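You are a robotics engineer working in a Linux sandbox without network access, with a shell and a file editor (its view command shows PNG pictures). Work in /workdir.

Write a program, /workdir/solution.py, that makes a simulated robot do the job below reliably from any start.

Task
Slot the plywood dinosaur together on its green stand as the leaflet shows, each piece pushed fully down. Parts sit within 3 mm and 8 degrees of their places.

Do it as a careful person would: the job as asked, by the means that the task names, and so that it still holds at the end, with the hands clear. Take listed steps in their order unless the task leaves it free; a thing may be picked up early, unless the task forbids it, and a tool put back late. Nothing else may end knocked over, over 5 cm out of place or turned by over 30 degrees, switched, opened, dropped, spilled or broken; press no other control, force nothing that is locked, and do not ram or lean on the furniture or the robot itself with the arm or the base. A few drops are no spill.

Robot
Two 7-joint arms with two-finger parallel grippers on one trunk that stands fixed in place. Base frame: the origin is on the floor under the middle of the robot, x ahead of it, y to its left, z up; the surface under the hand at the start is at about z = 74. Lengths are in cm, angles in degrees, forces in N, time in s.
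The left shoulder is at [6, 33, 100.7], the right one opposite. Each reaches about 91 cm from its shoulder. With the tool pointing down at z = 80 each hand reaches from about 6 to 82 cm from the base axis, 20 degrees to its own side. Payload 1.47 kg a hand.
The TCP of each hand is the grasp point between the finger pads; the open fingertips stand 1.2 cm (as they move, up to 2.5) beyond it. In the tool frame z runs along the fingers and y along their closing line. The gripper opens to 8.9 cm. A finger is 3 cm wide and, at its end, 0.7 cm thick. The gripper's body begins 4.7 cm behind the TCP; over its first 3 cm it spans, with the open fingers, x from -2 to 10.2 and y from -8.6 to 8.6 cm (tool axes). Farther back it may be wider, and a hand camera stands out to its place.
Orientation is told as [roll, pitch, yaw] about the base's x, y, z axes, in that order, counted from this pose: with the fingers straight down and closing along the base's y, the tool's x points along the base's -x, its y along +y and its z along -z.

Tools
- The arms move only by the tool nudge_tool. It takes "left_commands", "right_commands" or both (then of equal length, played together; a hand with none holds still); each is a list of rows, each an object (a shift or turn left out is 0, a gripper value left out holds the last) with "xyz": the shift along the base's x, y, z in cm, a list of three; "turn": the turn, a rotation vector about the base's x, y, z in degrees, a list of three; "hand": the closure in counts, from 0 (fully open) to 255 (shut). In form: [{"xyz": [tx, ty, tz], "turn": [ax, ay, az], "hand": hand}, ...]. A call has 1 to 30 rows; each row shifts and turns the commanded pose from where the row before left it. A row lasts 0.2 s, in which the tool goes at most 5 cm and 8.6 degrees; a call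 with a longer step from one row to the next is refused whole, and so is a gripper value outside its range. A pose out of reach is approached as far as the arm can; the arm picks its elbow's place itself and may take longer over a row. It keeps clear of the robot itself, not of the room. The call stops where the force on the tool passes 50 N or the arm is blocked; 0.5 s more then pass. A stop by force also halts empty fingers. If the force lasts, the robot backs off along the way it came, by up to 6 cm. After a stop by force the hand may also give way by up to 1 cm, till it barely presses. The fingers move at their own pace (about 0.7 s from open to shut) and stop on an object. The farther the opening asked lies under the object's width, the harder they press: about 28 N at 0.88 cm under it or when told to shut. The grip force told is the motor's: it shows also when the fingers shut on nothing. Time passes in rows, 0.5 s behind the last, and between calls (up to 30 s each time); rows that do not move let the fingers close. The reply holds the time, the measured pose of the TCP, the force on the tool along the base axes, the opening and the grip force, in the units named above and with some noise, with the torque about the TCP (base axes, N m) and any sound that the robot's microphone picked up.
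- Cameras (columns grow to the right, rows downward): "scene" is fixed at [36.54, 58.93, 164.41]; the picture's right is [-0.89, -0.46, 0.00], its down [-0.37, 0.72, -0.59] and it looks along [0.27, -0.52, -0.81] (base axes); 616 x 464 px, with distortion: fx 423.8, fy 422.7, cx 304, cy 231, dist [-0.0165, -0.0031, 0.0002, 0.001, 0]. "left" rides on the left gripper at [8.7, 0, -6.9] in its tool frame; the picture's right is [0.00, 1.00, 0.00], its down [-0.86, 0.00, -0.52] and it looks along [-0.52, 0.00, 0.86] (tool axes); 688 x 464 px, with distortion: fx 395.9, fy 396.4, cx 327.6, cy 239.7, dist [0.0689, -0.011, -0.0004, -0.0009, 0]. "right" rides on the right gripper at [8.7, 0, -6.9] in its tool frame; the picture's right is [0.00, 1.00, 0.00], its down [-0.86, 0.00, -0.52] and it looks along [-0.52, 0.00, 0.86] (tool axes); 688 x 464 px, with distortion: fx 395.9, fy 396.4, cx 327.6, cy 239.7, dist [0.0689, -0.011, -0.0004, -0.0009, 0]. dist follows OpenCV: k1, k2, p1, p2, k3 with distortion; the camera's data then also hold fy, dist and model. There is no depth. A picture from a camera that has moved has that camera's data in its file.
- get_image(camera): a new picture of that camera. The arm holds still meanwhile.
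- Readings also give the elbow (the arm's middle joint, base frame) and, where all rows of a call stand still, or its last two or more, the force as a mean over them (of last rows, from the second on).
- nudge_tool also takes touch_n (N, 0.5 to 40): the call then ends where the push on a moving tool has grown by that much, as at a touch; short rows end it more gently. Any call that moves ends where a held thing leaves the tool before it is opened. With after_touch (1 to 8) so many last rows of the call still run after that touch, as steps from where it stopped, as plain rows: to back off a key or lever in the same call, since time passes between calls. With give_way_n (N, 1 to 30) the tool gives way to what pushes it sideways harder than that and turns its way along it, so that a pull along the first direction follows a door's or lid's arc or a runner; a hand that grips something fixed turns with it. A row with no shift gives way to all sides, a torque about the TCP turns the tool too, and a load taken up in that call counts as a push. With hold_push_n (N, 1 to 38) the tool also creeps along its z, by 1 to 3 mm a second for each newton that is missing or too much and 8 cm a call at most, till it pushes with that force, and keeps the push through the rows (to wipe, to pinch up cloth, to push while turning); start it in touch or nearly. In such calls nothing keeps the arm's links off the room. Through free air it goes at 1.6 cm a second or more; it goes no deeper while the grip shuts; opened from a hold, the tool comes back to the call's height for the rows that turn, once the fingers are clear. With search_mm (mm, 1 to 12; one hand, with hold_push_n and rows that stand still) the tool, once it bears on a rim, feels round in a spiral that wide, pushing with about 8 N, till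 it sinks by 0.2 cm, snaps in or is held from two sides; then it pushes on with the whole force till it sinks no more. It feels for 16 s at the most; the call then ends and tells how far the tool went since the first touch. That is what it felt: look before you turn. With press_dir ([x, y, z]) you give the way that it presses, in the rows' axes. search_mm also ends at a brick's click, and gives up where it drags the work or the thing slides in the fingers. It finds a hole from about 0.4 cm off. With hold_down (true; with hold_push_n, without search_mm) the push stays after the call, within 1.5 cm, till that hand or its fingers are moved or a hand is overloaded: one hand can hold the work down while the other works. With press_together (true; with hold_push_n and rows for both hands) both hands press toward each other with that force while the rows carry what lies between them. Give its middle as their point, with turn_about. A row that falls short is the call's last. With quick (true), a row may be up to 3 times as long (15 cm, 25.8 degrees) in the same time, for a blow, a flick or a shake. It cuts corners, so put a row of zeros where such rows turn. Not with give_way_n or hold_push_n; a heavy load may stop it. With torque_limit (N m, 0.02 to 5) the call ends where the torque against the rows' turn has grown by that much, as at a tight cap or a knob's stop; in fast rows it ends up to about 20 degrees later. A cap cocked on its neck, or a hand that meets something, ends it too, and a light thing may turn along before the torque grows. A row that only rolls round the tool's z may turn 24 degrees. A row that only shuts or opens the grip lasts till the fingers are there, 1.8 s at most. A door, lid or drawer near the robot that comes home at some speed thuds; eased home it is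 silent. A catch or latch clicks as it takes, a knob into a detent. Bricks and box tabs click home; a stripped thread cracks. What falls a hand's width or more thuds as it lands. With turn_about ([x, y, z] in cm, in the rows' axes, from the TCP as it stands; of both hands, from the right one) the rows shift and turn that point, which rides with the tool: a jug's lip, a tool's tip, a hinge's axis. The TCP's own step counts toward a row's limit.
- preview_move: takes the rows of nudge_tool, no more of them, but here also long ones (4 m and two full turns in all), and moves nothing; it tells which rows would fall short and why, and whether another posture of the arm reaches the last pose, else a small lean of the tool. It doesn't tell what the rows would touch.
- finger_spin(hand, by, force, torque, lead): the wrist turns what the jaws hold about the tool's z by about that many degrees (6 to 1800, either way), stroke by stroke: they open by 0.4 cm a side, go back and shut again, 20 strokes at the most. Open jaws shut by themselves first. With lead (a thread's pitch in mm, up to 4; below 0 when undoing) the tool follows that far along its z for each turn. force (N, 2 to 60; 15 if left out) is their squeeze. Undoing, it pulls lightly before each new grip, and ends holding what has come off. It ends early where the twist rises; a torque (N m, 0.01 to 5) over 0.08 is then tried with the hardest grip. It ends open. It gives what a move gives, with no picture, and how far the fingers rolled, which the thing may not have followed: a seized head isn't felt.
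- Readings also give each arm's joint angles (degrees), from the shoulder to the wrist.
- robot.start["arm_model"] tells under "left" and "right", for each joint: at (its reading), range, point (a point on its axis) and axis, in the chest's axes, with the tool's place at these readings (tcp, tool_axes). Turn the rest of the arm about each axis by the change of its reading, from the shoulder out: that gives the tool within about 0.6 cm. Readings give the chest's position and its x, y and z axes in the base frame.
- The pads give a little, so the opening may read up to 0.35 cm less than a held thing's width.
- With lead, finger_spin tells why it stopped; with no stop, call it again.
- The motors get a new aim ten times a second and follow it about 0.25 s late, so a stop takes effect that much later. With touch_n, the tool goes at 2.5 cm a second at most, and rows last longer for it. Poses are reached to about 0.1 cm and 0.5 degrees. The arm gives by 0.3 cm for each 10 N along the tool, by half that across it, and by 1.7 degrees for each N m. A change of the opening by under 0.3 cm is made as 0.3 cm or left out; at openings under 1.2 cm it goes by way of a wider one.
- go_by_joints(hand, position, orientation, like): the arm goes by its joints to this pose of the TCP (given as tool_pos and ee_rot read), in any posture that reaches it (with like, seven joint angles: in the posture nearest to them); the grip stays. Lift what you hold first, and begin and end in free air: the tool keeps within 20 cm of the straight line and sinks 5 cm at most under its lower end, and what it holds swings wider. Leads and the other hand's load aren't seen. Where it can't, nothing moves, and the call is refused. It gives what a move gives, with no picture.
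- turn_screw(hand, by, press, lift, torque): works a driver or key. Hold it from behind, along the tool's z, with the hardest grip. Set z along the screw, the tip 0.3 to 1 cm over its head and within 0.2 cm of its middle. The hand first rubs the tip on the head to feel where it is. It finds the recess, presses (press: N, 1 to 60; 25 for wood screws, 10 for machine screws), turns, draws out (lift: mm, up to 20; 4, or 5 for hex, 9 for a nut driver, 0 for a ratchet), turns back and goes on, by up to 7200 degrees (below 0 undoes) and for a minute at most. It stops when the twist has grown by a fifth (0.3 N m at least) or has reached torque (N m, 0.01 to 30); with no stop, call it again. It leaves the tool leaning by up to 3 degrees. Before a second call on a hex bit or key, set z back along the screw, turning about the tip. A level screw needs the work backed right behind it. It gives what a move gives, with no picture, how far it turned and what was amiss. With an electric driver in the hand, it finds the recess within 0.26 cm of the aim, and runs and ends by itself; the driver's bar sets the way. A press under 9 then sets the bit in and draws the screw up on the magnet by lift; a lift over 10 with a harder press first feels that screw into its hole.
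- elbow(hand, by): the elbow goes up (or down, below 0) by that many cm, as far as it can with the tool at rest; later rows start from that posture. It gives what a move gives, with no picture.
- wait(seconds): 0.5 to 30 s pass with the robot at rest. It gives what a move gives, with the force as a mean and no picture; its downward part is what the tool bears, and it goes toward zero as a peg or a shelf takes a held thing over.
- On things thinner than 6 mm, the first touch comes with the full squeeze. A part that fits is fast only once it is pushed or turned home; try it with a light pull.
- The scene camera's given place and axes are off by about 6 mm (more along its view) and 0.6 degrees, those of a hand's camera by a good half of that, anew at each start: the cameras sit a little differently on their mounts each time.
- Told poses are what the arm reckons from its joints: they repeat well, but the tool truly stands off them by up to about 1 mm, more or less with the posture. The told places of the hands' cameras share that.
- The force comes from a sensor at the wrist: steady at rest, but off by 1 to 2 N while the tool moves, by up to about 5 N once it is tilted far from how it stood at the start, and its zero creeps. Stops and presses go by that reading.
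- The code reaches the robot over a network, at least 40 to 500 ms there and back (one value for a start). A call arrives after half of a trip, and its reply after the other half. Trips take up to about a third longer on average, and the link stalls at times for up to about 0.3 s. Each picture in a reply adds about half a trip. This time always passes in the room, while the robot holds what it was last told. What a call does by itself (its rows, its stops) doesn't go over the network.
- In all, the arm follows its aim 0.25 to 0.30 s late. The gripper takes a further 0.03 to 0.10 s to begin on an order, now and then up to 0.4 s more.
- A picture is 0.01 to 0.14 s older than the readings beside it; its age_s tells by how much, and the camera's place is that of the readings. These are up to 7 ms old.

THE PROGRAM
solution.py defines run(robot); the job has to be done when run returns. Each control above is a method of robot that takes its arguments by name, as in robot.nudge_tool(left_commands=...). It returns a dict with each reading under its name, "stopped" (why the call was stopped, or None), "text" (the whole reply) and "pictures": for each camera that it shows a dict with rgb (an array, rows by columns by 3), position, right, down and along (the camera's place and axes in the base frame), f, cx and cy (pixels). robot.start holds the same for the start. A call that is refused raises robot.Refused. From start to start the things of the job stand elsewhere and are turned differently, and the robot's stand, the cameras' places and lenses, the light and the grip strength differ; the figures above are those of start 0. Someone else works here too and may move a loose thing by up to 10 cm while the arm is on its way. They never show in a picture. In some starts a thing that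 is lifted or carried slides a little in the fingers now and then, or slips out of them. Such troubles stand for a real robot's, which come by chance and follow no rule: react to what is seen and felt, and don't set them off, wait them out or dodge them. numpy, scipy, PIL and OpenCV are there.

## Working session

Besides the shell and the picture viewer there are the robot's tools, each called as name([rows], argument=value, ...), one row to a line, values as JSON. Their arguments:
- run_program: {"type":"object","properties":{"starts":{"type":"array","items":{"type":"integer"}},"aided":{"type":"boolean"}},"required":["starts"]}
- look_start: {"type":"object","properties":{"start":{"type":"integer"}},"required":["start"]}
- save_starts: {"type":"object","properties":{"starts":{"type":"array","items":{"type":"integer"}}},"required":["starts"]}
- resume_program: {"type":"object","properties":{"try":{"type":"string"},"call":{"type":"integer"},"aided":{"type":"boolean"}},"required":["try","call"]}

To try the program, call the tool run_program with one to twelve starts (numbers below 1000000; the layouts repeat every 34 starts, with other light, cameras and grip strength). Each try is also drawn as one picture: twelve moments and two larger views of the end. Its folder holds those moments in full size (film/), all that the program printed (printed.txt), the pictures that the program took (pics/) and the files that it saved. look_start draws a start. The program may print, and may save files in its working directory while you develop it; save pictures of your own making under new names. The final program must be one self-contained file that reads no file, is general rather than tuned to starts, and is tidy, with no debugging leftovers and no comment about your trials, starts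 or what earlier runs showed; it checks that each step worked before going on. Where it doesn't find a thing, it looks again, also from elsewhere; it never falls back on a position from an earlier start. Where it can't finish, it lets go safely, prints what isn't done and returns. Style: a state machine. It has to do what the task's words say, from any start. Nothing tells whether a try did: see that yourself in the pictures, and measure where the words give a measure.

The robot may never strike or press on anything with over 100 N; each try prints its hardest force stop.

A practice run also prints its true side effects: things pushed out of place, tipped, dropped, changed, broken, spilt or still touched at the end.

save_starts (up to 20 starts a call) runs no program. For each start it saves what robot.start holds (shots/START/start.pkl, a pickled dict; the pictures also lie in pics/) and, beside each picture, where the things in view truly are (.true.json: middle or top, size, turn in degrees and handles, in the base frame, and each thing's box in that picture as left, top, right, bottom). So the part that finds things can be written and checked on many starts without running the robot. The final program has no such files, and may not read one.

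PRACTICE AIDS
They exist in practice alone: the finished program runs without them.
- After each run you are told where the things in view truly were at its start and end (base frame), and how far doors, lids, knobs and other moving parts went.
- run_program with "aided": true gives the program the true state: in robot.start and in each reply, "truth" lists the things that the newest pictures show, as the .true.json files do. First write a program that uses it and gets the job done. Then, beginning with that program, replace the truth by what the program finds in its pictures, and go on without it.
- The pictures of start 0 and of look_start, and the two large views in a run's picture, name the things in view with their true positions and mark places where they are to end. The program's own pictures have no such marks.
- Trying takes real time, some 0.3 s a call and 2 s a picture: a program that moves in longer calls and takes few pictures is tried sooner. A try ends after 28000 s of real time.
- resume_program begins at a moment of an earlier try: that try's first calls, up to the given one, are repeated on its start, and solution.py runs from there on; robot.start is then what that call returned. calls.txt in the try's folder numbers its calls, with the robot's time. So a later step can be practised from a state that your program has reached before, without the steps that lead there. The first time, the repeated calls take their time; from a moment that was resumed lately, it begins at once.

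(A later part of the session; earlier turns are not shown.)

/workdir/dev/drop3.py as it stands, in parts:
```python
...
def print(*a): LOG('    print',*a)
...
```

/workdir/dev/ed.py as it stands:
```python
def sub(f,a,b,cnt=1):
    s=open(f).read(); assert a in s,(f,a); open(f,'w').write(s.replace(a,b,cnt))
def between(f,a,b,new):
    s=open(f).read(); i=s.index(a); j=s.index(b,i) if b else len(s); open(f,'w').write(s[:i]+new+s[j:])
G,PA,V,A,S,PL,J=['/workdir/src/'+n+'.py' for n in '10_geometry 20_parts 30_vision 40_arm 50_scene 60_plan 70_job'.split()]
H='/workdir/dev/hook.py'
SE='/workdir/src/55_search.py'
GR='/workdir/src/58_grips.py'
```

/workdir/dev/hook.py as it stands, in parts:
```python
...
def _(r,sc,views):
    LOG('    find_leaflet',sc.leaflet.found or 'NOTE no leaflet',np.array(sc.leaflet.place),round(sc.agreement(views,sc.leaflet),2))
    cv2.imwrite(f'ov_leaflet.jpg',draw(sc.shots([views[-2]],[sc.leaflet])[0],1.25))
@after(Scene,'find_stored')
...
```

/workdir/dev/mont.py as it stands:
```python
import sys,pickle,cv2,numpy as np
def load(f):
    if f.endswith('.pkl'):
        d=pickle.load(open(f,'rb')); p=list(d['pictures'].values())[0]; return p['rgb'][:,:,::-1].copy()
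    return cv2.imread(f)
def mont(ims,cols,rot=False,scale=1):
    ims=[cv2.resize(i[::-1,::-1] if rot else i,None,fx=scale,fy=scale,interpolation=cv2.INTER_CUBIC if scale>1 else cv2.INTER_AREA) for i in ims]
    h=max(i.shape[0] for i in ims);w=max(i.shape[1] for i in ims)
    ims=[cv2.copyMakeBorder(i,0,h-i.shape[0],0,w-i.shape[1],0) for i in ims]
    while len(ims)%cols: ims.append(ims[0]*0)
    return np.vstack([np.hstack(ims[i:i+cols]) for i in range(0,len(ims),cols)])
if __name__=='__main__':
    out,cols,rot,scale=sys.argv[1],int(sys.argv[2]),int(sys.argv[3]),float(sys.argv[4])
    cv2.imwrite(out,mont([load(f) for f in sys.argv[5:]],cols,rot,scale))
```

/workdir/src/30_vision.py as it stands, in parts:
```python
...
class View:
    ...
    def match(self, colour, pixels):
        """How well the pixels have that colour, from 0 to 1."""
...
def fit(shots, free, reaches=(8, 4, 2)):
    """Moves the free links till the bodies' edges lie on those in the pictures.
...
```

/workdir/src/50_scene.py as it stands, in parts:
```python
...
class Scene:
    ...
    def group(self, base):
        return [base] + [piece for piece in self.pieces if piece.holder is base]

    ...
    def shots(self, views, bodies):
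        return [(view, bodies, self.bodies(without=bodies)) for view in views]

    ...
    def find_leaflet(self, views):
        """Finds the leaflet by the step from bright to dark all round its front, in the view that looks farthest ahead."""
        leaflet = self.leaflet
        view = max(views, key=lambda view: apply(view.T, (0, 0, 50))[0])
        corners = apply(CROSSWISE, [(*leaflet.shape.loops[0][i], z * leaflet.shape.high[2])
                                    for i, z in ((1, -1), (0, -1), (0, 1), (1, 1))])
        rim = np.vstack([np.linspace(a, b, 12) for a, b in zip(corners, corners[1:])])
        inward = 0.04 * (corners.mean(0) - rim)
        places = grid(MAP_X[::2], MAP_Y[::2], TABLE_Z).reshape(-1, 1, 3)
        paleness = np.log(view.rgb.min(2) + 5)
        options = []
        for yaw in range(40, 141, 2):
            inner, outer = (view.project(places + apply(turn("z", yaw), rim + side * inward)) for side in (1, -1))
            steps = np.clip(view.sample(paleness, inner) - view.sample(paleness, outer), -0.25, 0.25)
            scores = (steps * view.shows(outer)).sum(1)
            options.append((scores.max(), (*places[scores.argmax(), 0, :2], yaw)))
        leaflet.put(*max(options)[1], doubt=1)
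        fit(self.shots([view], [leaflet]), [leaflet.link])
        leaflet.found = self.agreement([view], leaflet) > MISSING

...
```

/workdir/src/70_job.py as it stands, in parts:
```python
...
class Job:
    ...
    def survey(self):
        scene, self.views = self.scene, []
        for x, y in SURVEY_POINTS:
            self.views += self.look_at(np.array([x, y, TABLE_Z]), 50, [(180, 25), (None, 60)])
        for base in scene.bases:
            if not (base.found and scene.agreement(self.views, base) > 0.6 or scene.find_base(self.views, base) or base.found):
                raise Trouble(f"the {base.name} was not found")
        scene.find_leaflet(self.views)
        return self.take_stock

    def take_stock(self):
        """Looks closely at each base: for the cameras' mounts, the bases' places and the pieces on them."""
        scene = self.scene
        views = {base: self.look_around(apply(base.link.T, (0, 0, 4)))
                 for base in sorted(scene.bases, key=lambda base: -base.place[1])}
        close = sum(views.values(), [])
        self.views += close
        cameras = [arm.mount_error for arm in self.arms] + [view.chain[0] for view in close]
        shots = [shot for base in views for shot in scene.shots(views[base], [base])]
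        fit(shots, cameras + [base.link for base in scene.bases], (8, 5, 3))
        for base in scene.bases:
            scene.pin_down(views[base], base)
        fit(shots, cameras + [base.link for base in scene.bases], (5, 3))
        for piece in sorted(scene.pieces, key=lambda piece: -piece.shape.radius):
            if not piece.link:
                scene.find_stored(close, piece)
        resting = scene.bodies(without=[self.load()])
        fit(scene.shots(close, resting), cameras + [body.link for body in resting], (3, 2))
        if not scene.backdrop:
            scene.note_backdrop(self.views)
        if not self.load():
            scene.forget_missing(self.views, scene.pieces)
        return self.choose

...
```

View /workdir/view/a.png

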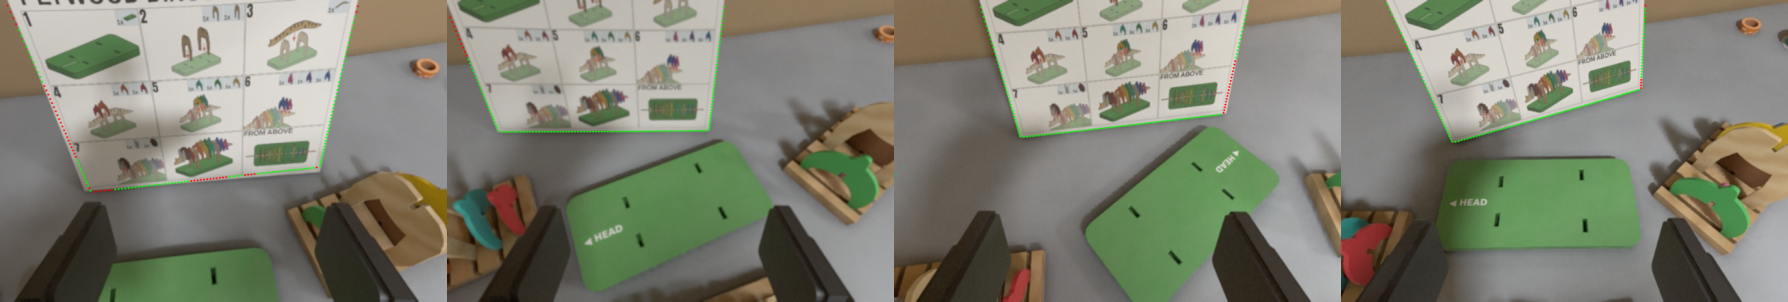

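```bash
cd /workdir && python3 - <<'E'
exec(open('dev/ed.py').read())
sub(J,'''        scene.find_leaflet(self.views)
''','')
sub(J,'''        for piece in sorted(scene.pieces, key=lambda piece: -piece.shape.radius):
''','''        scene.find_leaflet(self.views)
        for piece in sorted(scene.pieces, key=lambda piece: -piece.shape.radius):
''')
sub(S,'fit(self.shots([view], [leaflet]), [leaflet.link])','fit(self.shots([view], [leaflet]), [leaflet.link], (4, 2))')
sub(H,"views[-2]],[sc.leaflet]","views[4]],[sc.leaflet]")
E
sed -n '/^\[180 /,/^\[215 /p' runs/021_start24/log.txt | cut -c1-330; cd runs/021_start24; python3 ../../dev/mont.py ../../view/a.png 3 0 0.6 ov_18[0-9]_*.jpg ov_20[01]_*.jpg ov_24[45]_*.jpg
```

```text
[180 357s] choose
[180 357s] gather
    refit_piece ['188_left'] [(0.83)] [-0.08  0.01  0.1  -0.25 -0.27  0.02]
    grasp left 3.56 3.67 [0.4 0.2 0.3] lean 1
    NOTE took l w3.6 at [11.7  2.8] dir [-0.  0. -1.] lean 1
   !!! TILTED 195 {'name': 'dinosaur backbone', 'centre': [65.4, 9.6, 78.5], 'size': [41.5, 0.6, 8.1], 'yaw': 174.0, 'tilt': 93, 'foot_top_z': [75.3, 81.7]}
[195 396s] choose
[195 396s] choose_seat
[195 396s] hand_over
   !!! TILTED 196 {'name': 'dinosaur backbone', 'centre': [62.6, 11.3, 88.6], 'size': [41.5, 0.6, 8.1], 'yaw': -175.0, 'tilt': 109, 'foot_top_z': [72.6, 104.5]}
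   !!! MOVED 197 dinosaur stand [67.6, 9.4, 75.3] 120.0 -> [63.8, -0.2, 75.3] 89.0
   !!! TILTED 197 {'name': 'dinosaur backbone', 'centre': [52.6, 0.8, 97.8], 'size': [41.5, 0.6, 8.1], 'yaw': 134.0, 'tilt': 84, 'foot_top_z': [89.4, 106.3]}
    refit_piece ['200_right', '201_left'] [(0.02), (0.15)] [-0.02 -0.05 -0.66  3.02 -0.95  0.12]
  TROUBLE the backbone is not seen in the hand
      arms [(([ 45.02,  11.32, 102.07, 119.86, -74.34,  31.05]), [42.7, -16.9, -28.3, 133.5, 41.6, 55.4, -71.8], 3.57), (([ 45.97,  -5.35, 115.38,  14.31, 139.2 ,  61.46]), [63.7, -34.6, -28.7, 139.4, 4.2, 19.6, -139.8], 8.87)]
    print Setback: the backbone is not seen in the hand.
[201 406s] withdraw
[202 409s] survey
   !!! TILTED 203 {'name': 'dinosaur backbone', 'centre': [61.7, 59.4, 99.6], 'size': [41.5, 0.6, 8.1], 'yaw': -138.0, 'tilt': 114, 'foot_top_z': [82.4, 116.8]}
   !!! MOVED 204 slotted parts block [61.4, -22.8, 75.1] -98.0 -> [59.5, -26.9, 75.1] -91.0
    find_base stand True [63.74 -0.33 88.88]
    find_base block True [ 59.41 -26.96  89.04]
    find_leaflet NOTE no leaflet [0. 0. 0.] 0.0
[215 430s] take_stock
```

View /workdir/view/a.png

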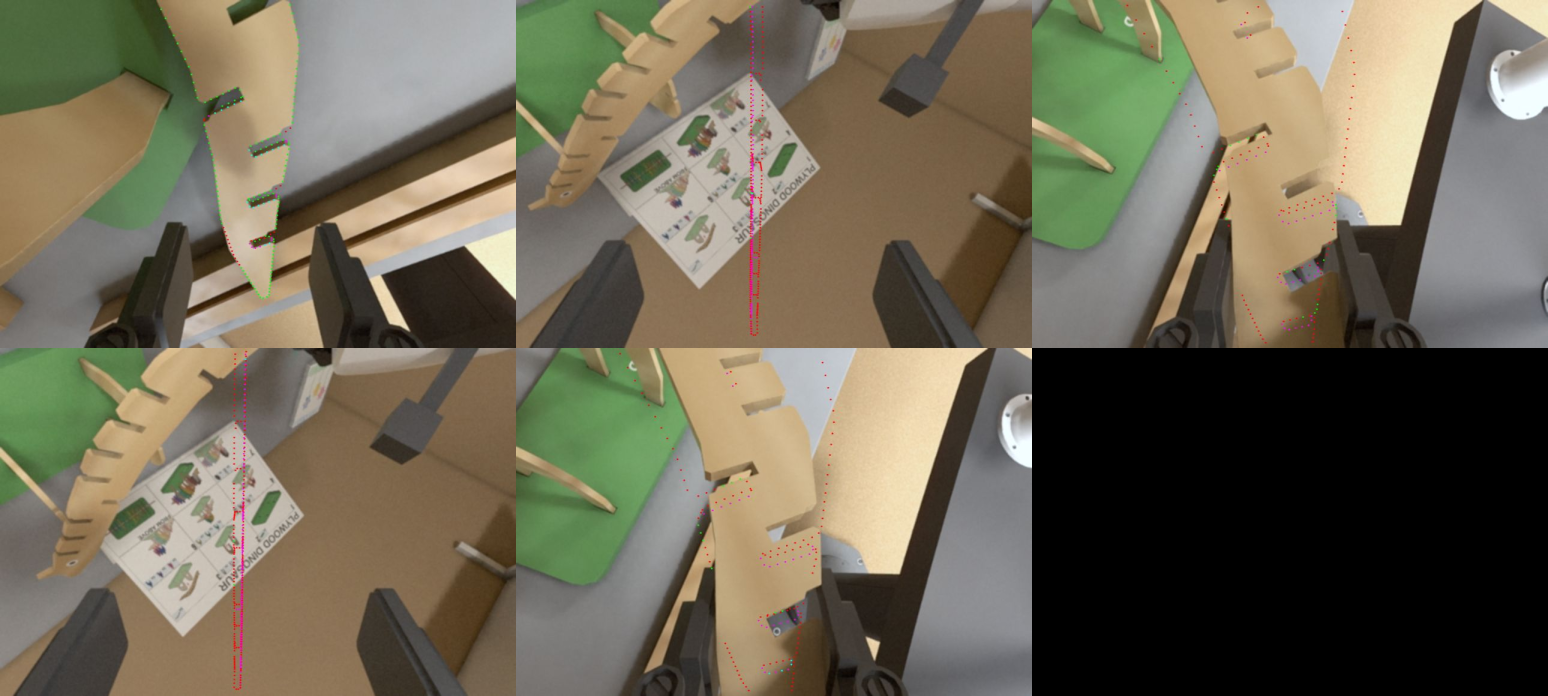

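```bash
cd /workdir && grep -n "grasp\|TROUBLE\|refit_piece" runs/021_start13/log.txt | sed -n '5,80p' | grep -v "grasp .* 0.6 0.[56]" | cut -c1-200; cd runs/021_start13; ls ov_23* ov_30* ov_36* ov_13[3-5]?_*;  python3 ../../dev/mont.py ../../view/a.png 3 0 0.6 ov_23[0-9]_*.jpg ov_30[0-9]_*.jpg ov_36[0-9]_*.jpg ov_13[3-5]?_*.jpg
```

```text
96:  TROUBLE the piece slipped out of the left hand
113:    refit_piece ['233_left'] [(0.78)] [-0.02  0.01  0.02 -0.03 -0.07  0.28]
115:    grasp left 1.65 0.0 [-0.6  0.   0.5] lean 0
116:  TROUBLE the fingers missed the orange rib
133:    refit_piece ['307_left'] [(0.93)] [ 0.05  0.07  0.05 -0.06 -0.05 -0.08]
135:    grasp left 1.44 0.0 [-1.1  0.5  0.2] lean 50
136:  TROUBLE the fingers missed the orange rib
147:    refit_piece ['367_left'] [(0.64)] [ 0.21 -0.99 -0.05  0.49  0.11 -0.15]
149:    grasp left 1.03 1.12 [-0.4  0.3  0.6] lean 1
160:    refit_piece ['376_right', '377_left'] [(0.92), (0.89)] [-0.04  0.43 -0.05 -0.65 -0.1  -4.52]
161:    refit_piece ['380_right', '381_left'] [(0.9), (0.88)] [-0.02  0.45 -0.05 -0.63 -0.05 -4.63]
218:  TROUBLE the piece slipped out of the left hand
236:    refit_piece ['539_left'] [(0.94)] [-0.02 -0.05  0.    0.01  0.14  0.03]
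293:  TROUBLE the piece slipped out of the left hand
311:    refit_piece ['701_left'] [(0.89)] [-0.   -0.    0.01 -0.48  0.5  -0.  ]
312:    grasp left 4.21 4.56 [-1.5 -0.5  2.7] lean 0
320:    refit_piece ['711_right', '712_left'] [(0.66), (0.94)] [ 0.12  0.09 -0.    0.02 -0.1   0.32]
321:    refit_piece ['717_right', '718_left'] [(0.7), (0.94)] [ 0.12  0.09 -0.03  0.06 -0.1   0.34]
378:  TROUBLE the piece slipped out of the left hand
416:  TROUBLE the piece slipped out of the left hand
454:  TROUBLE the piece slipped out of the left hand
471:    refit_piece ['1080_left'] [(0.9)] [-0.03 -0.06  0.01 -0.09  0.13 -0.05]
472:    grasp left 4.0 3.96 [-1.9 -1.1  1.2] lean 14
480:    refit_piece ['1093_right', '1094_left'] [(0.91), (0.92)] [ 0.    0.49 -0.28 -1.68  0.03 -0.49]
481:    refit_piece ['1097_right', '1098_left'] [(0.84), (0.89)] [ 0.17  0.3  -0.22 -1.77 -0.15 -0.81]
489:  TROUBLE the right hand did not get to its aim
509:  TROUBLE the piece slipped out of the right hand
526:    refit_piece ['1231_right'] [(0.94)] [ 0.    0.   -0.03 -0.09  0.02 -0.11]
527:    grasp right 1.23 1.28 [-0.2  0.   0.6] lean 51
535:    refit_piece ['1241_left', '1242_right'] [(0.94), (0.92)] [ 0.24 -0.11  0.07 -0.56  0.52  2.12]
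536:    refit_piece ['1245_left', '1246_right'] [(0.94), (0.93)] [ 0.22 -0.11  0.06 -0.6   1.26  2.12]
543:    refit_piece ['1256_right', '1257_left'] [(0.89), (0.84)] [-0.03 -0.03 -0.02  0.07 -0.08  0.12]
544:    refit_piece ['1261_right', '1262_left'] [(0.88), (0.8)] [-0.01 -0.1   0.01  0.05 -0.11 -0.6 ]
553:  TROUBLE the piece slipped out of the right hand
570:    refit_piece ['1340_right'] [(0.95)] [ 0.02 -0.01  0.02  0.03  0.09  0.13]
571:    grasp right 4.0 4.08 [-0.1  0.4  0.7] lean 1
579:    refit_piece ['1349_left', '1350_right'] [(0.89), (0.89)] [-0.   -0.04  0.07 -0.45  0.68 -0.19]
583:    refit_piece ['1353_left', '1354_right'] [(0.29), (0.15)] [ 0.44 -0.41  0.38 -0.91 -0.17  3.24]
584:  TROUBLE the horns is not seen in the hand
588:  TROUBLE the right hand does not reach its aim
592:  TROUBLE the right hand does not reach its aim
ov_1340_right.jpg
ov_1349_left.jpg
ov_1350_right.jpg
ov_1353_left.jpg
ov_1354_right.jpg
ov_233_left.jpg
ov_307_left.jpg
ov_367_left.jpg
```

View /workdir/view/a.png

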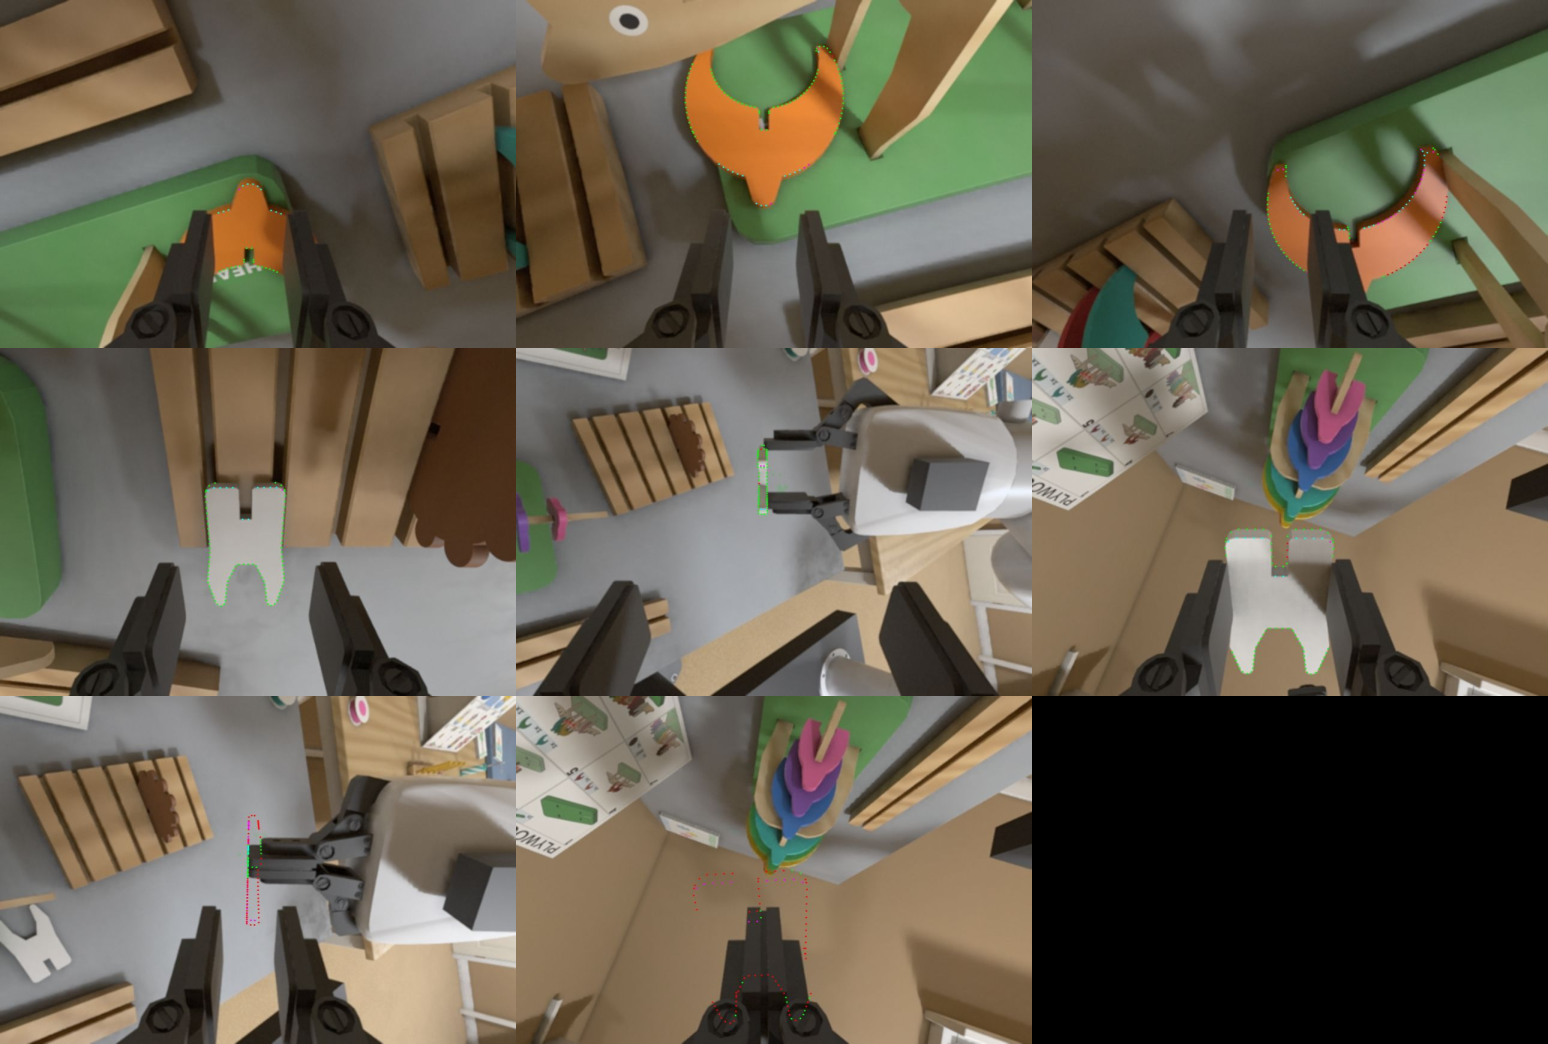

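```bash
cd /workdir && sed -n '/^\[1088 /,/^\[1107 /p;/^\[1153 /,/^\[116[0-9] /p;/^\[1251 /,/^\[127[0-9] /p;/^\[79[0-9] /,/^\[81[0-9] /p' runs/021_start13/log.txt | grep -v "mounts\|seen\|leaflet" | cut -c1-260 | head -90; cd runs/021_start13;  python3 ../../dev/mont.py ../../view/a.png 3 0 0.6 ov_109[78]_*.jpg ov_115[0-9]_*.jpg ov_126[0-9]_*.jpg
```

```text
[790 1492s] release
    refit ['793_left', '794_right'] stand 0.8 [ 0.   -0.02  0.    0.    0.    0.03] ('cam', ([-0.  , -0.01,  0.  , -0.02,  0.01,  0.01]))
[794 1496s] choose
  PLAN purple rib left stand cost 3.1 w0.6 at [-0.1  7. ] dir [-0.2 -1.  -0. ]
[794 1496s] pick
    refit ['800_left'] block 0.93 [ 0.02 -0.03 -0.02  0.   -0.01 -0.03]
    grasp left 0.6 0.6 [-1.2 -0.4  0.1] lean 10
[804 1520s] carry
      # 805 nudge_tool stopped in row 5 (left hand): the held thing left the tool; the commanded pose is now the measured one
  TROUBLE the piece slipped out of the left hand
      arms [(([ 55.56,  73.31,  92.69, 179.19,   3.87,  15.69]), [-34.6, 29.2, -8.4, 86.3, 12.5, 57.6, -45.1], 0.0), (([  54.01,  -55.03,  110.04, -179.7 ,    0.31,   -0.16]), [-23.4, 10.9, -1.7, 81.7, 0.7, 87.5, -24.9], 8.88)]
    print Setback: the piece slipped out of the left hand.
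[805 1521s] withdraw
[807 1525s] survey
[823 1546s] take_stock
[855 1601s] choose
[855 1601s] search
    search 20 0.78 [55.54 73.3  78.58] [55.5, 73.3, 78.6]
    search 4 0.93 [55.58 73.34 78.57] [55.5, 73.3, 78.6]
    NOTE found purple rib block [56. 73. 79.] tilt 0 err 0.1
    cpu 41.1
[868 1652s] choose
  PLAN purple rib left stand cost 3.0 w0.6 at [0.  6.8] dir [ 0. -1. -0.]
[868 1652s] pick
    refit ['872_left'] block 0.9 [ 0.02 -0.05 -0.02  0.02 -0.02 -0.  ]
    grasp left 0.6 0.6 [-1.  -0.4  0.5] lean 0
[876 1671s] carry
    refit ['880_left'] stand 0.92 [-0.03 -0.03 -0.05 -0.    0.01 -0.03]
[880 1677s] align
    refit ['884_left', '885_right'] stand 0.88 [ 0.03  0.04 -0.02  0.01  0.01  0.01] ('cam', ([-0.03,  0.  , -0.  , -0.03, -0.  ,  0.03]))
    refit ['884_left', '885_right'] stand 0.89 [-0.   -0.   -0.02  0.01  0.01 -0.  ] ('cam', ([-0.03, -0.  , -0.01, -0.04,  0.01,  0.02]))
      held [(0.89), (0.78)] [ 0.01  0.   -0.01 -0.08 -0.17  0.04]
[885 1684s] insert
    INSERT purple rib [-0.1  -0.03 -0.06  0.03 -0.08 -0.21] shorts [-0.03] 
[887 1691s] release
    refit ['890_left', '891_right'] stand 0.85 [-0.01  0.01 -0.01  0.    0.02  0.01] ('cam', ([-0.02, -0.01, -0.01, -0.02,  0.01, -0.  ]))
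[891 1694s] choose
  PLAN blue rib left stand cost 3.5 w0.6 at [-0.1  7.8] dir [-0.2 -1.  -0. ]
[891 1694s] pick
    refit ['897_left'] block 0.92 [ 0.01 -0.02 -0.06  0.   -0.01 -0.12]
    grasp left 0.6 0.6 [-0.9  0.   0.3] lean 10
[903 1715s] carry
    NOTE DROP blue rib
  TROUBLE the piece slipped out of the left hand
      arms [(([  62.56,   -8.61,   93.17, -178.03,  -13.7 ,  -15.58]), [49.6, 47.1, -20.2, 58.3, 8.1, 69.4, 42.8], 0.0), (([ 53.98, -55.  , 109.99, 179.9 ,  -0.47,  -0.  ]), [-23.4, 10.7, -1.4, 81.9, 0.1, 87.3, -24.5], 8.88)]
    print Setback: the piece slipped out of the left hand.
[906 1718s] withdraw
[908 1721s] survey
[924 1745s] take_stock
[956 1801s] choose
[956 1801s] search
    search 20 0.92 [ 63.44 -10.3   79.13] [63.5, -10.2, 79.1]
    search 3 0.94 [ 63.45 -10.25  79.1 ] [63.5, -10.2, 79.1]
    NOTE found blue rib block [ 63. -10.  79.] tilt 1 err 0.1
[963 1828s] choose
  PLAN blue rib left stand cost 3.2 w0.6 at [-0.1  7.8] dir [-0.3 -1.  -0. ]
[963 1828s] pick
    refit ['968_left'] block 0.92 [ 0.   -0.04 -0.05 -0.    0.   -0.08]
    grasp left 0.6 0.6 [-1.1 -0.7  2. ] lean 15
[972 1850s] carry
    refit ['976_left'] stand 0.87 [ 0.05  0.03 -0.05 -0.02  0.   -0.  ]
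[976 1854s] align
    refit ['980_left', '981_right'] stand 0.88 [-0.03  0.02 -0.03 -0.    0.03  0.01] ('cam', ([-0.02,  0.02,  0.02, -0.04, -0.01, -0.  ]))
    refit ['980_left', '981_right'] stand 0.88 [-0.   -0.   -0.03 -0.    0.03  0.  ] ('cam', ([-0.03,  0.02,  0.02, -0.04, -0.  , -0.01]))
      held [(0.88), (0.82)] [ 0.    0.   -0.02 -0.11 -0.14  0.02]
[981 1861s] insert
    INSERT blue rib [-0.04  0.03 -0.08  0.21  0.05 -0.1 ] shorts [0.03] 
[988 1874s] release
    refit ['991_left', '992_right'] stand 0.85 [-0.02 -0.02 -0.02 -0.03  0.02  0.07] ('cam', ([-0.04,  0.01,  0.01, -0.03, -0.  ,  0.  ]))
[992 1877s] choose
  PLAN horns left stand cost 0.1 w0.6 at [-0.1  5.6] dir [-0.2 -1.  -0. ]
[992 1877s] pick
    refit ['998_left'] block 0.96 [-0.   -0.04 -0.04  0.   -0.01 -0.02]
    grasp left 0.6 0.6 [-1.8  0.7  0.6] lean 10
[1002 1900s] carry
    NOTE DROP horns
   !!! TILTED 1003 {'name': 'horns piece', 'centre': [55.7, 51.4, 75.8], 'size': [0.6, 4.6, 8.1], 'yaw': 89.0, 'tilt': 111, 'foot_top_z': [74.0, 77.5]}
  TROUBLE the piece slipped out of the left hand
      arms [(([ 56.05,  46.38, 102.73, 178.89,  -6.25,  15.34]), [-11.2, 0.4, -5.2, 109.1, 4.0, 61.4, -22.0], 0.0), (([ 54.03, -54.96, 109.98, 179.9 ,   0.16,   0.16]), [-23.6, 10.7, -1.1, 82.0, 0.1, 87.2, -24.7], 8.88)]
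    print Setback: the piece slipped out of the left hand.
[1005 1905s] withdraw
[1007 1908s] survey
[1022 1930s] take_stock
[1054 1986s] choose
[1054 1986s] search
    search 20 0.97 [55.76 51.36 75.65] [55.7, 51.4, 75.7]
    search 4 0.95 [55.78 51.36 75.67] [55.7, 51.4, 75.7]
    NOTE found horns table [56. 51. 76.] tilt 111 err 0.1
    cpu 15.9
[1071 2033s] choose
```

View /workdir/view/a.png

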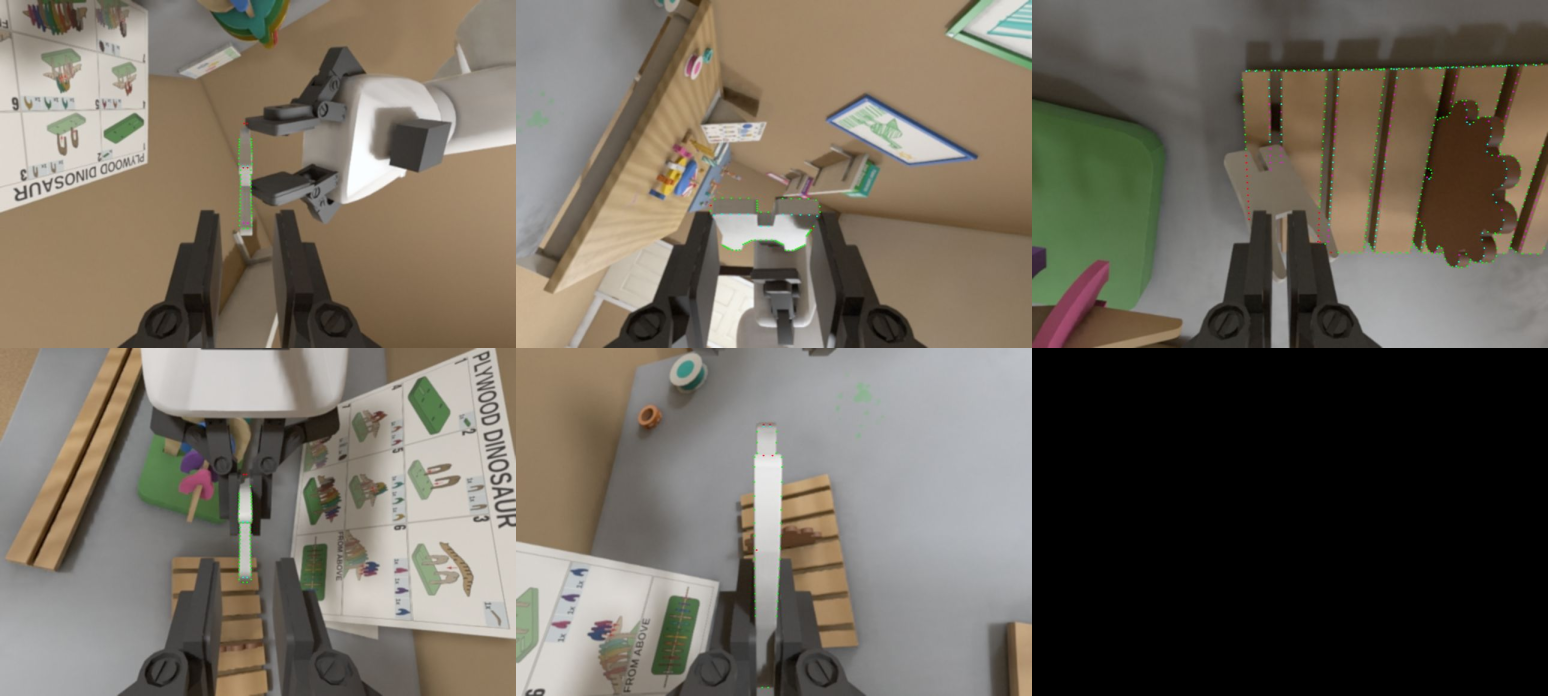

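```bash
cd /workdir && python3 - <<'E'
import glob,re
for d in sorted(glob.glob('runs/0[12]*')):
    try: L=open(d+'/log.txt').read().split('\n')
    except: continue
    if '017' in d: continue
    cur='';drop=False;n=0;out=[]
    for i,l in enumerate(L):
        if 'PLAN' in l: cur=l.strip()[5:70]; drop=False; n+=1
        if 'DROP' in l: drop=True
        if l.startswith('['): st=l
        if not drop and ('slid ' in l or 'left the tool' in l or 'TROUBLE the piece slipped' in l): out.append(f'   {st} {cur} | {l.strip()[:60]}')
        m=re.match(r'\s+held \[.*?\] \[(.*)\]',l)
        if m and d<'runs/018':
            v=[float(x) for x in m.group(1).split()]
            if abs(v[1])>.4: out.append(f'   {st} {cur} | held {v}')
    print(d,n); print('\n'.join(out)) if out else 0
E
```

```text
runs/010_start30 2
runs/011_start30 0
runs/012_start30 14
runs/013_start1 3
runs/013_start12 0
runs/013_start22 0
runs/013_start32 2
runs/013_start4 0
runs/013_start7 8
runs/014_start4 0
runs/015_start22 3
runs/015_start32 1
   [58 109s] carry front legs left stand cost 0.1 tilt 10 [ 0.26 13.68  0.  ] [([ 56 | # 59 nudge_tool stopped in row 5 (left hand): the held thing
   [58 109s] carry front legs left stand cost 0.1 tilt 10 [ 0.26 13.68  0.  ] [([ 56 | TROUBLE the left hand was stopped on its way: stopped in row
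runs/015_start4 16
   [292 480s] align green rib left stand cost 1.0 tilt 10 [-0.26 11.93 -0.  ] [([56.6 | held [-0.14, -1.54, -0.0, 0.04, -0.19, 0.19]
   [381 630s] align purple rib left stand cost 2.8 tilt 5 [-0.13  8.81 -0.  ] [([ 58. | held [-0.13, -0.57, -0.0, 0.06, -0.05, -0.69]
runs/015_start7 9
runs/016_start2 2
   [86 170s] carry hind legs right stand cost 0.1 tilt 10 [ 0.26 13.78  0.  ] [([ 46 | # 89 nudge_tool stopped in row 1 (right hand): the held thin
   [86 170s] carry hind legs right stand cost 0.1 tilt 10 [ 0.26 13.78  0.  ] [([ 46 | TROUBLE the right hand was stopped on its way: stopped in ro
runs/016_start22 17
runs/016_start3 3
   [118 231s] carry backbone left stand cost 1.8 tilt 10 [0.26 6.99 0.  ] [([ 42.5, 1 | # 119 nudge_tool stopped in row 7 (left hand): the held thin
   [118 231s] carry backbone left stand cost 1.8 tilt 10 [0.26 6.99 0.  ] [([ 42.5, 1 | TROUBLE the left hand was stopped on its way: stopped in row
runs/016_start5 14
runs/016_start6 14
runs/016_start7 16
runs/016_start8 14
   [289 521s] align yellow rib left stand cost 0.5 tilt 10 [ 0.26 12.09  0.  ] [([60. | held [0.12, -0.42, 0.0, -0.05, 0.02, 0.48]
runs/016_start9 14
runs/018_start1 14
runs/018_start13 14
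runs/019_start13 0
runs/019_start14 0
runs/020_start13 2
runs/020_start14 4
   [84 161s] align front legs left stand cost 0.0 w0.6 at [-0.1 11.7] dir [-0.2 -1.  | NOTE slid [ 0.37 -2.19  1.26]
runs/021_start13 24
   [782 1477s] align pink rib left stand cost 2.5 w0.6 at [-0.1  5.7] dir [-0.2 -1.  - | NOTE slid [ 0.05 -0.04  3.51]
   [804 1520s] carry purple rib left stand cost 3.1 w0.6 at [-0.1  7. ] dir [-0.2 -1.  | # 805 nudge_tool stopped in row 5 (left hand): the held thin
   [804 1520s] carry purple rib left stand cost 3.1 w0.6 at [-0.1  7. ] dir [-0.2 -1.  | TROUBLE the piece slipped out of the left hand
   [1157 2194s] align horns right block cost 0.2 w0.6 at [0.1 5.6] dir [ 0.2 -1.   0. ] | # 1158 nudge_tool stopped in row 1 (right hand): the held th
   [1157 2194s] align horns right block cost 0.2 w0.6 at [0.1 5.6] dir [ 0.2 -1.   0. ] | TROUBLE the piece slipped out of the right hand
   [1268 2410s] carry horns right block cost 0.2 w0.6 at [-0.1  5.6] dir [-0.2 -1.   0. | # 1270 nudge_tool heard: thud | stopped in row 11 (right han
   [1268 2410s] carry horns right block cost 0.2 w0.6 at [-0.1  5.6] dir [-0.2 -1.   0. | TROUBLE the piece slipped out of the right hand
   [1344 2578s] hand_over horns right block cost 0.2 w0.6 at [-0.1  5.6] dir [-0.2 -1.   0. | # 1351 nudge_tool heard: thud | stopped in row 1 (right hand
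runs/021_start15 1
runs/021_start24 18
   [89 168s] align hind legs right stand cost 1.0 w0.6 at [-0.2 11.8] dir [-0.3 -0.9 | NOTE slid [-0.02 -0.67 -0.1 ]
   [341 709s] align backbone right stand cost 0.6 w0.6 at [2.9 5. ] dir [ 0.2 -1.   0 | NOTE slid [ 0.59 -0.   -0.4 ]
   [504 1027s] align red rib left stand cost 2.6 w0.6 at [-0.2  8.5] dir [-0.3 -0.9 -0 | NOTE slid [ 0.05 -0.71  0.64]
   [1334 2826s] align horns right stand cost 0.0 w0.6 at [0.1 5.6] dir [ 0.2 -1.   0. ] | NOTE slid [ 0.01 -0.61  3.52]
   [1376 2898s] align horns right stand cost 0.0 w0.6 at [0.1 5.6] dir [ 0.2 -1.   0. ] | NOTE slid [ 0.43 -2.57  7.38]
runs/021_start27 22
   [821 1665s] align pink rib left stand cost 3.0 w0.6 at [0.1 5.7] dir [ 0.2 -1.   0. | NOTE slid [-0.1  -0.02 -3.4 ]
```

```bash
cd /workdir && grep -A3 "^\[1104 .*carry" runs/021_start13/log.txt | cut -c1-400; sed -n '/^\[1100 .*search/,+3p;/^\[1162 .*search/,+3p;/^\[1224 .*search/,+3p;/^\[1290 .*search/,/^\[1389 /p' runs/021_start24/log.txt | grep -v "mounts\|leaflet\|arms\|refit \[\|touch" | cut -c1-200; cd runs/021_start24;  python3 ../../dev/mont.py ../../view/a.png 3 0 0.6 ov_13[01]?_*.jpg ov_1339_*.jpg ov_1340_*.jpg ov_138[01]_*.jpg ov_1389_*.jpg
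```

```text
[1104 2097s] carry
      # refused go_by_joints it found no way there; nothing moved [ 59.   6. 107.]
  TROUBLE the right hand did not get to its aim
      arms [(([  54.06,   55.05,  110.01, -179.9 ,    0.16,   -0.  ]), [-21.4, 10.9, -3.7, 81.7, 0.6, 87.4, -25.2], 4.96), (([ 53.36,   0.27, 106.26, -56.11, 108.1 ,  66.3 ]), [67.7, 1.4, -48.6, 121.6, 87.8, 55.0, 88.4], 0.6)]
[1100 2260s] search
    search 22 0.59 [68.2  24.32 76.98] [68.1, 24.3, 76.2]
    search 3 0.53 [67.12 24.35 77.09] [68.1, 24.3, 76.2]
  TROUBLE the horns was not found
[1162 2409s] search
    search 22 0.72 [ 64.95 -10.87  74.4 ] [68.1, 24.3, 76.2]
    search 3 0.51 [ 64.06 -10.96  80.54] [68.1, 24.3, 76.2]
  TROUBLE the horns was not found
[1224 2555s] search
    search 22 0.94 [68.   24.34 76.17] [68.1, 24.3, 76.2]
    search 3 0.49 [68.22 24.31 78.25] [68.1, 24.3, 76.2]
  TROUBLE the horns was not found
[1290 2704s] search
    search 22 0.58 [68.19 24.34 76.98] [68.1, 24.3, 76.2]
    search 3 0.59 [67.67 24.37 77.32] [68.1, 24.3, 76.2]
    NOTE found horns table [68. 24. 77.] tilt 87 err 1.2
    cpu 65.7
[1300 2750s] choose
[1300 2750s] gather
    refit_piece ['1309_left'] [(0.7)] [-0.05  0.07  0.01 -0.42  0.44  0.05]
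    grasp left 0.6 0.61 [ 0.3 -0.3 -0.5] lean 28
    NOTE took l w0.6 at [-0.7  0.9] dir [-1.  0. -0.] lean 28
   !!! TILTED 1316 {'name': 'horns piece', 'centre': [68.0, 24.5, 79.2], 'size': [0.6, 4.6, 8.1], 'yaw': -92.0, 'tilt': 86, 'foot_top_z': [76.6, 81.7]}
[1316 2794s] choose
[1316 2794s] choose_seat
[1316 2794s] hand_over
   !!! TILTED 1317 {'name': 'horns piece', 'centre': [68.0, 24.5, 101.9], 'size': [0.6, 4.6, 8.1], 'yaw': -92.0, 'tilt': 86, 'foot_top_z': [99.4, 104.5]}
   !!! TILTED 1318 {'name': 'horns piece', 'centre': [54.4, 3.4, 102.9], 'size': [0.6, 4.6, 8.1], 'yaw': -176.0, 'tilt': 69, 'foot_top_z': [99.3, 106.5]}
    refit_piece ['1321_right', '1322_left'] [(0.86), (0.69)] [-0.31 -0.05  0.04 -0.44  0.46 -2.12]
    refit_piece ['1325_right', '1326_left'] [(0.76), (0.68)] [-0.3  -0.05  0.02 -0.57  0.55 -2.38]
    grasp right 0.6 0.61 [ 0.2  0.5 -0.2] lean 54
    NOTE took r w0.6 at [0.1 5.6] dir [ 0.2 -1.   0. ] lean 54
[1331 2822s] choose
[1331 2822s] choose_seat
  PLAN horns right stand cost 0.0 w0.6 at [0.1 5.6] dir [ 0.2 -1.   0. ]
[1331 2822s] carry
   !!! TILTED 1333 {'name': 'horns piece', 'centre': [62.5, -15.2, 95.2], 'size': [0.6, 4.6, 8.1], 'yaw': 89.0, 'tilt': 26, 'foot_top_z': [90.6, 99.9]}
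[1334 2826s] align
    NOTE slid [ 0.01 -0.61  3.52]
      held [(0.71), (0.33)] [0.1  0.16 0.   0.4  0.03 1.13]
[1340 2833s] insert
   !!! TILTED 1341 {'name': 'horns piece', 'centre': [62.8, -15.2, 92.9], 'size': [0.6, 4.6, 8.1], 'yaw': 89.0, 'tilt': 22, 'foot_top_z': [88.3, 97.5]}
   !!! TILTED 1343 {'name': 'horns piece', 'centre': [62.8, -15.2, 89.7], 'size': [0.6, 4.6, 8.1], 'yaw': 89.0, 'tilt': 22, 'foot_top_z': [85.1, 94.4]}
   !!! TILTED 1344 {'name': 'horns piece', 'centre': [62.6, -15.1, 90.0], 'size': [0.6, 4.6, 8.1], 'yaw': 89.0, 'tilt': 22, 'foot_top_z': [85.3, 94.6]}
   !!! TILTED 1345 {'name': 'horns piece', 'centre': [62.7, -15.1, 89.6], 'size': [0.6, 4.6, 8.1], 'yaw': 89.0, 'tilt': 22, 'foot_top_z': [85.0, 94.2]}
   !!! TILTED 1348 {'name': 'horns piece', 'centre': [62.5, -15.1, 89.8], 'size': [0.6, 4.6, 8.1], 'yaw': 89.0, 'tilt': 21, 'foot_top_z': [85.2, 94.4]}
   !!! TILTED 1354 {'name': 'horns piece', 'centre': [62.6, -15.1, 95.5], 'size': [0.6, 4.6, 8.1], 'yaw': 89.0, 'tilt': 21, 'foot_top_z': [90.9, 100.1]}
    INSERT horns [-0.1   7.08 -0.04 -0.56 -0.01 -0.13] shorts [1.41 1.28 1.34 1.24 1.21 1.24] NOTE
[1354 2860s] align
      held [(0.7), (0.44)] [ 0.    0.05  0.    0.44 -0.13 -0.17]
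[1359 2866s] insert
   !!! TILTED 1360 {'name': 'horns piece', 'centre': [62.5, -15.1, 92.9], 'size': [0.6, 4.6, 8.1], 'yaw': 89.0, 'tilt': 21, 'foot_top_z': [88.3, 97.6]}
   !!! TILTED 1365 {'name': 'horns piece', 'centre': [62.6, -15.2, 89.7], 'size': [0.6, 4.6, 8.1], 'yaw': 89.0, 'tilt': 21, 'foot_top_z': [85.0, 94.3]}
   !!! TILTED 1367 {'name': 'horns piece', 'centre': [62.6, -15.2, 89.6], 'size': [0.6, 4.6, 8.1], 'yaw': 89.0, 'tilt': 21, 'foot_top_z': [84.9, 94.2]}
   !!! TILTED 1370 {'name': 'horns piece', 'centre': [62.4, -15.1, 89.9], 'size': [0.6, 4.6, 8.1], 'yaw': 90.0, 'tilt': 21, 'foot_top_z': [85.3, 94.5]}
   !!! TILTED 1371 {'name': 'horns piece', 'centre': [62.5, -15.1, 89.6], 'size': [0.6, 4.6, 8.1], 'yaw': 89.0, 'tilt': 21, 'foot_top_z': [85.0, 94.2]}
   !!! TILTED 1374 {'name': 'horns piece', 'centre': [62.6, -15.0, 89.7], 'size': [0.6, 4.6, 8.1], 'yaw': 89.0, 'tilt': 21, 'foot_top_z': [85.1, 94.3]}
   !!! TILTED 1376 {'name': 'horns piece', 'centre': [62.6, -15.1, 95.3], 'size': [0.6, 4.6, 8.1], 'yaw': 89.0, 'tilt': 21, 'foot_top_z': [90.7, 99.9]}
    INSERT horns [ 0.03  7.07 -0.1  -0.65  0.22 -0.34] shorts [1.45 1.35 1.35 1.3  1.21 1.34] NOTE
[1376 2898s] align
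    NOTE slid [ 0.43 -2.57  7.38]
      held [(0.54), (0.39)] [-0.02  0.06 -0.01  0.11 -0.01  0.15]
[1381 2903s] insert
   !!! TILTED 1382 {'name': 'horns piece', 'centre': [63.0, -15.2, 95.6], 'size': [0.6, 4.6, 8.1], 'yaw': 89.0, 'tilt': 13, 'foot_top_z': [91.1, 100.1]}
   !!! TILTED 1385 {'name': 'horns piece', 'centre': [63.0, -15.1, 89.9], 'size': [0.6, 4.6, 8.1], 'yaw': 89.0, 'tilt': 13, 'foot_top_z': [85.4, 94.4]}
    INSERT horns [-0.05 -1.04 -0.04 -0.12  0.06 -0.  ] shorts [-1.04] 
[1385 2915s] release
   !!! TILTED 1386 {'name': 'horns piece', 'centre': [57.4, -20.8, 77.0], 'size': [0.6, 4.6, 8.1], 'yaw': 90.0, 'tilt': 90, 'foot_top_z': [76.7, 77.4]}
   !!! TILTED 1387 {'name': 'horns piece', 'centre': [57.4, -20.8, 76.5], 'size': [0.6, 4.6, 8.1], 'yaw': 145.0, 'tilt': 90, 'foot_top_z': [76.2, 76.8]}
    seen [0.18] NOTE missing horns
  TROUBLE the horns is not seen in its seat
    print Setback: the horns is not seen in its seat.
[1389 2918s] set_down
```

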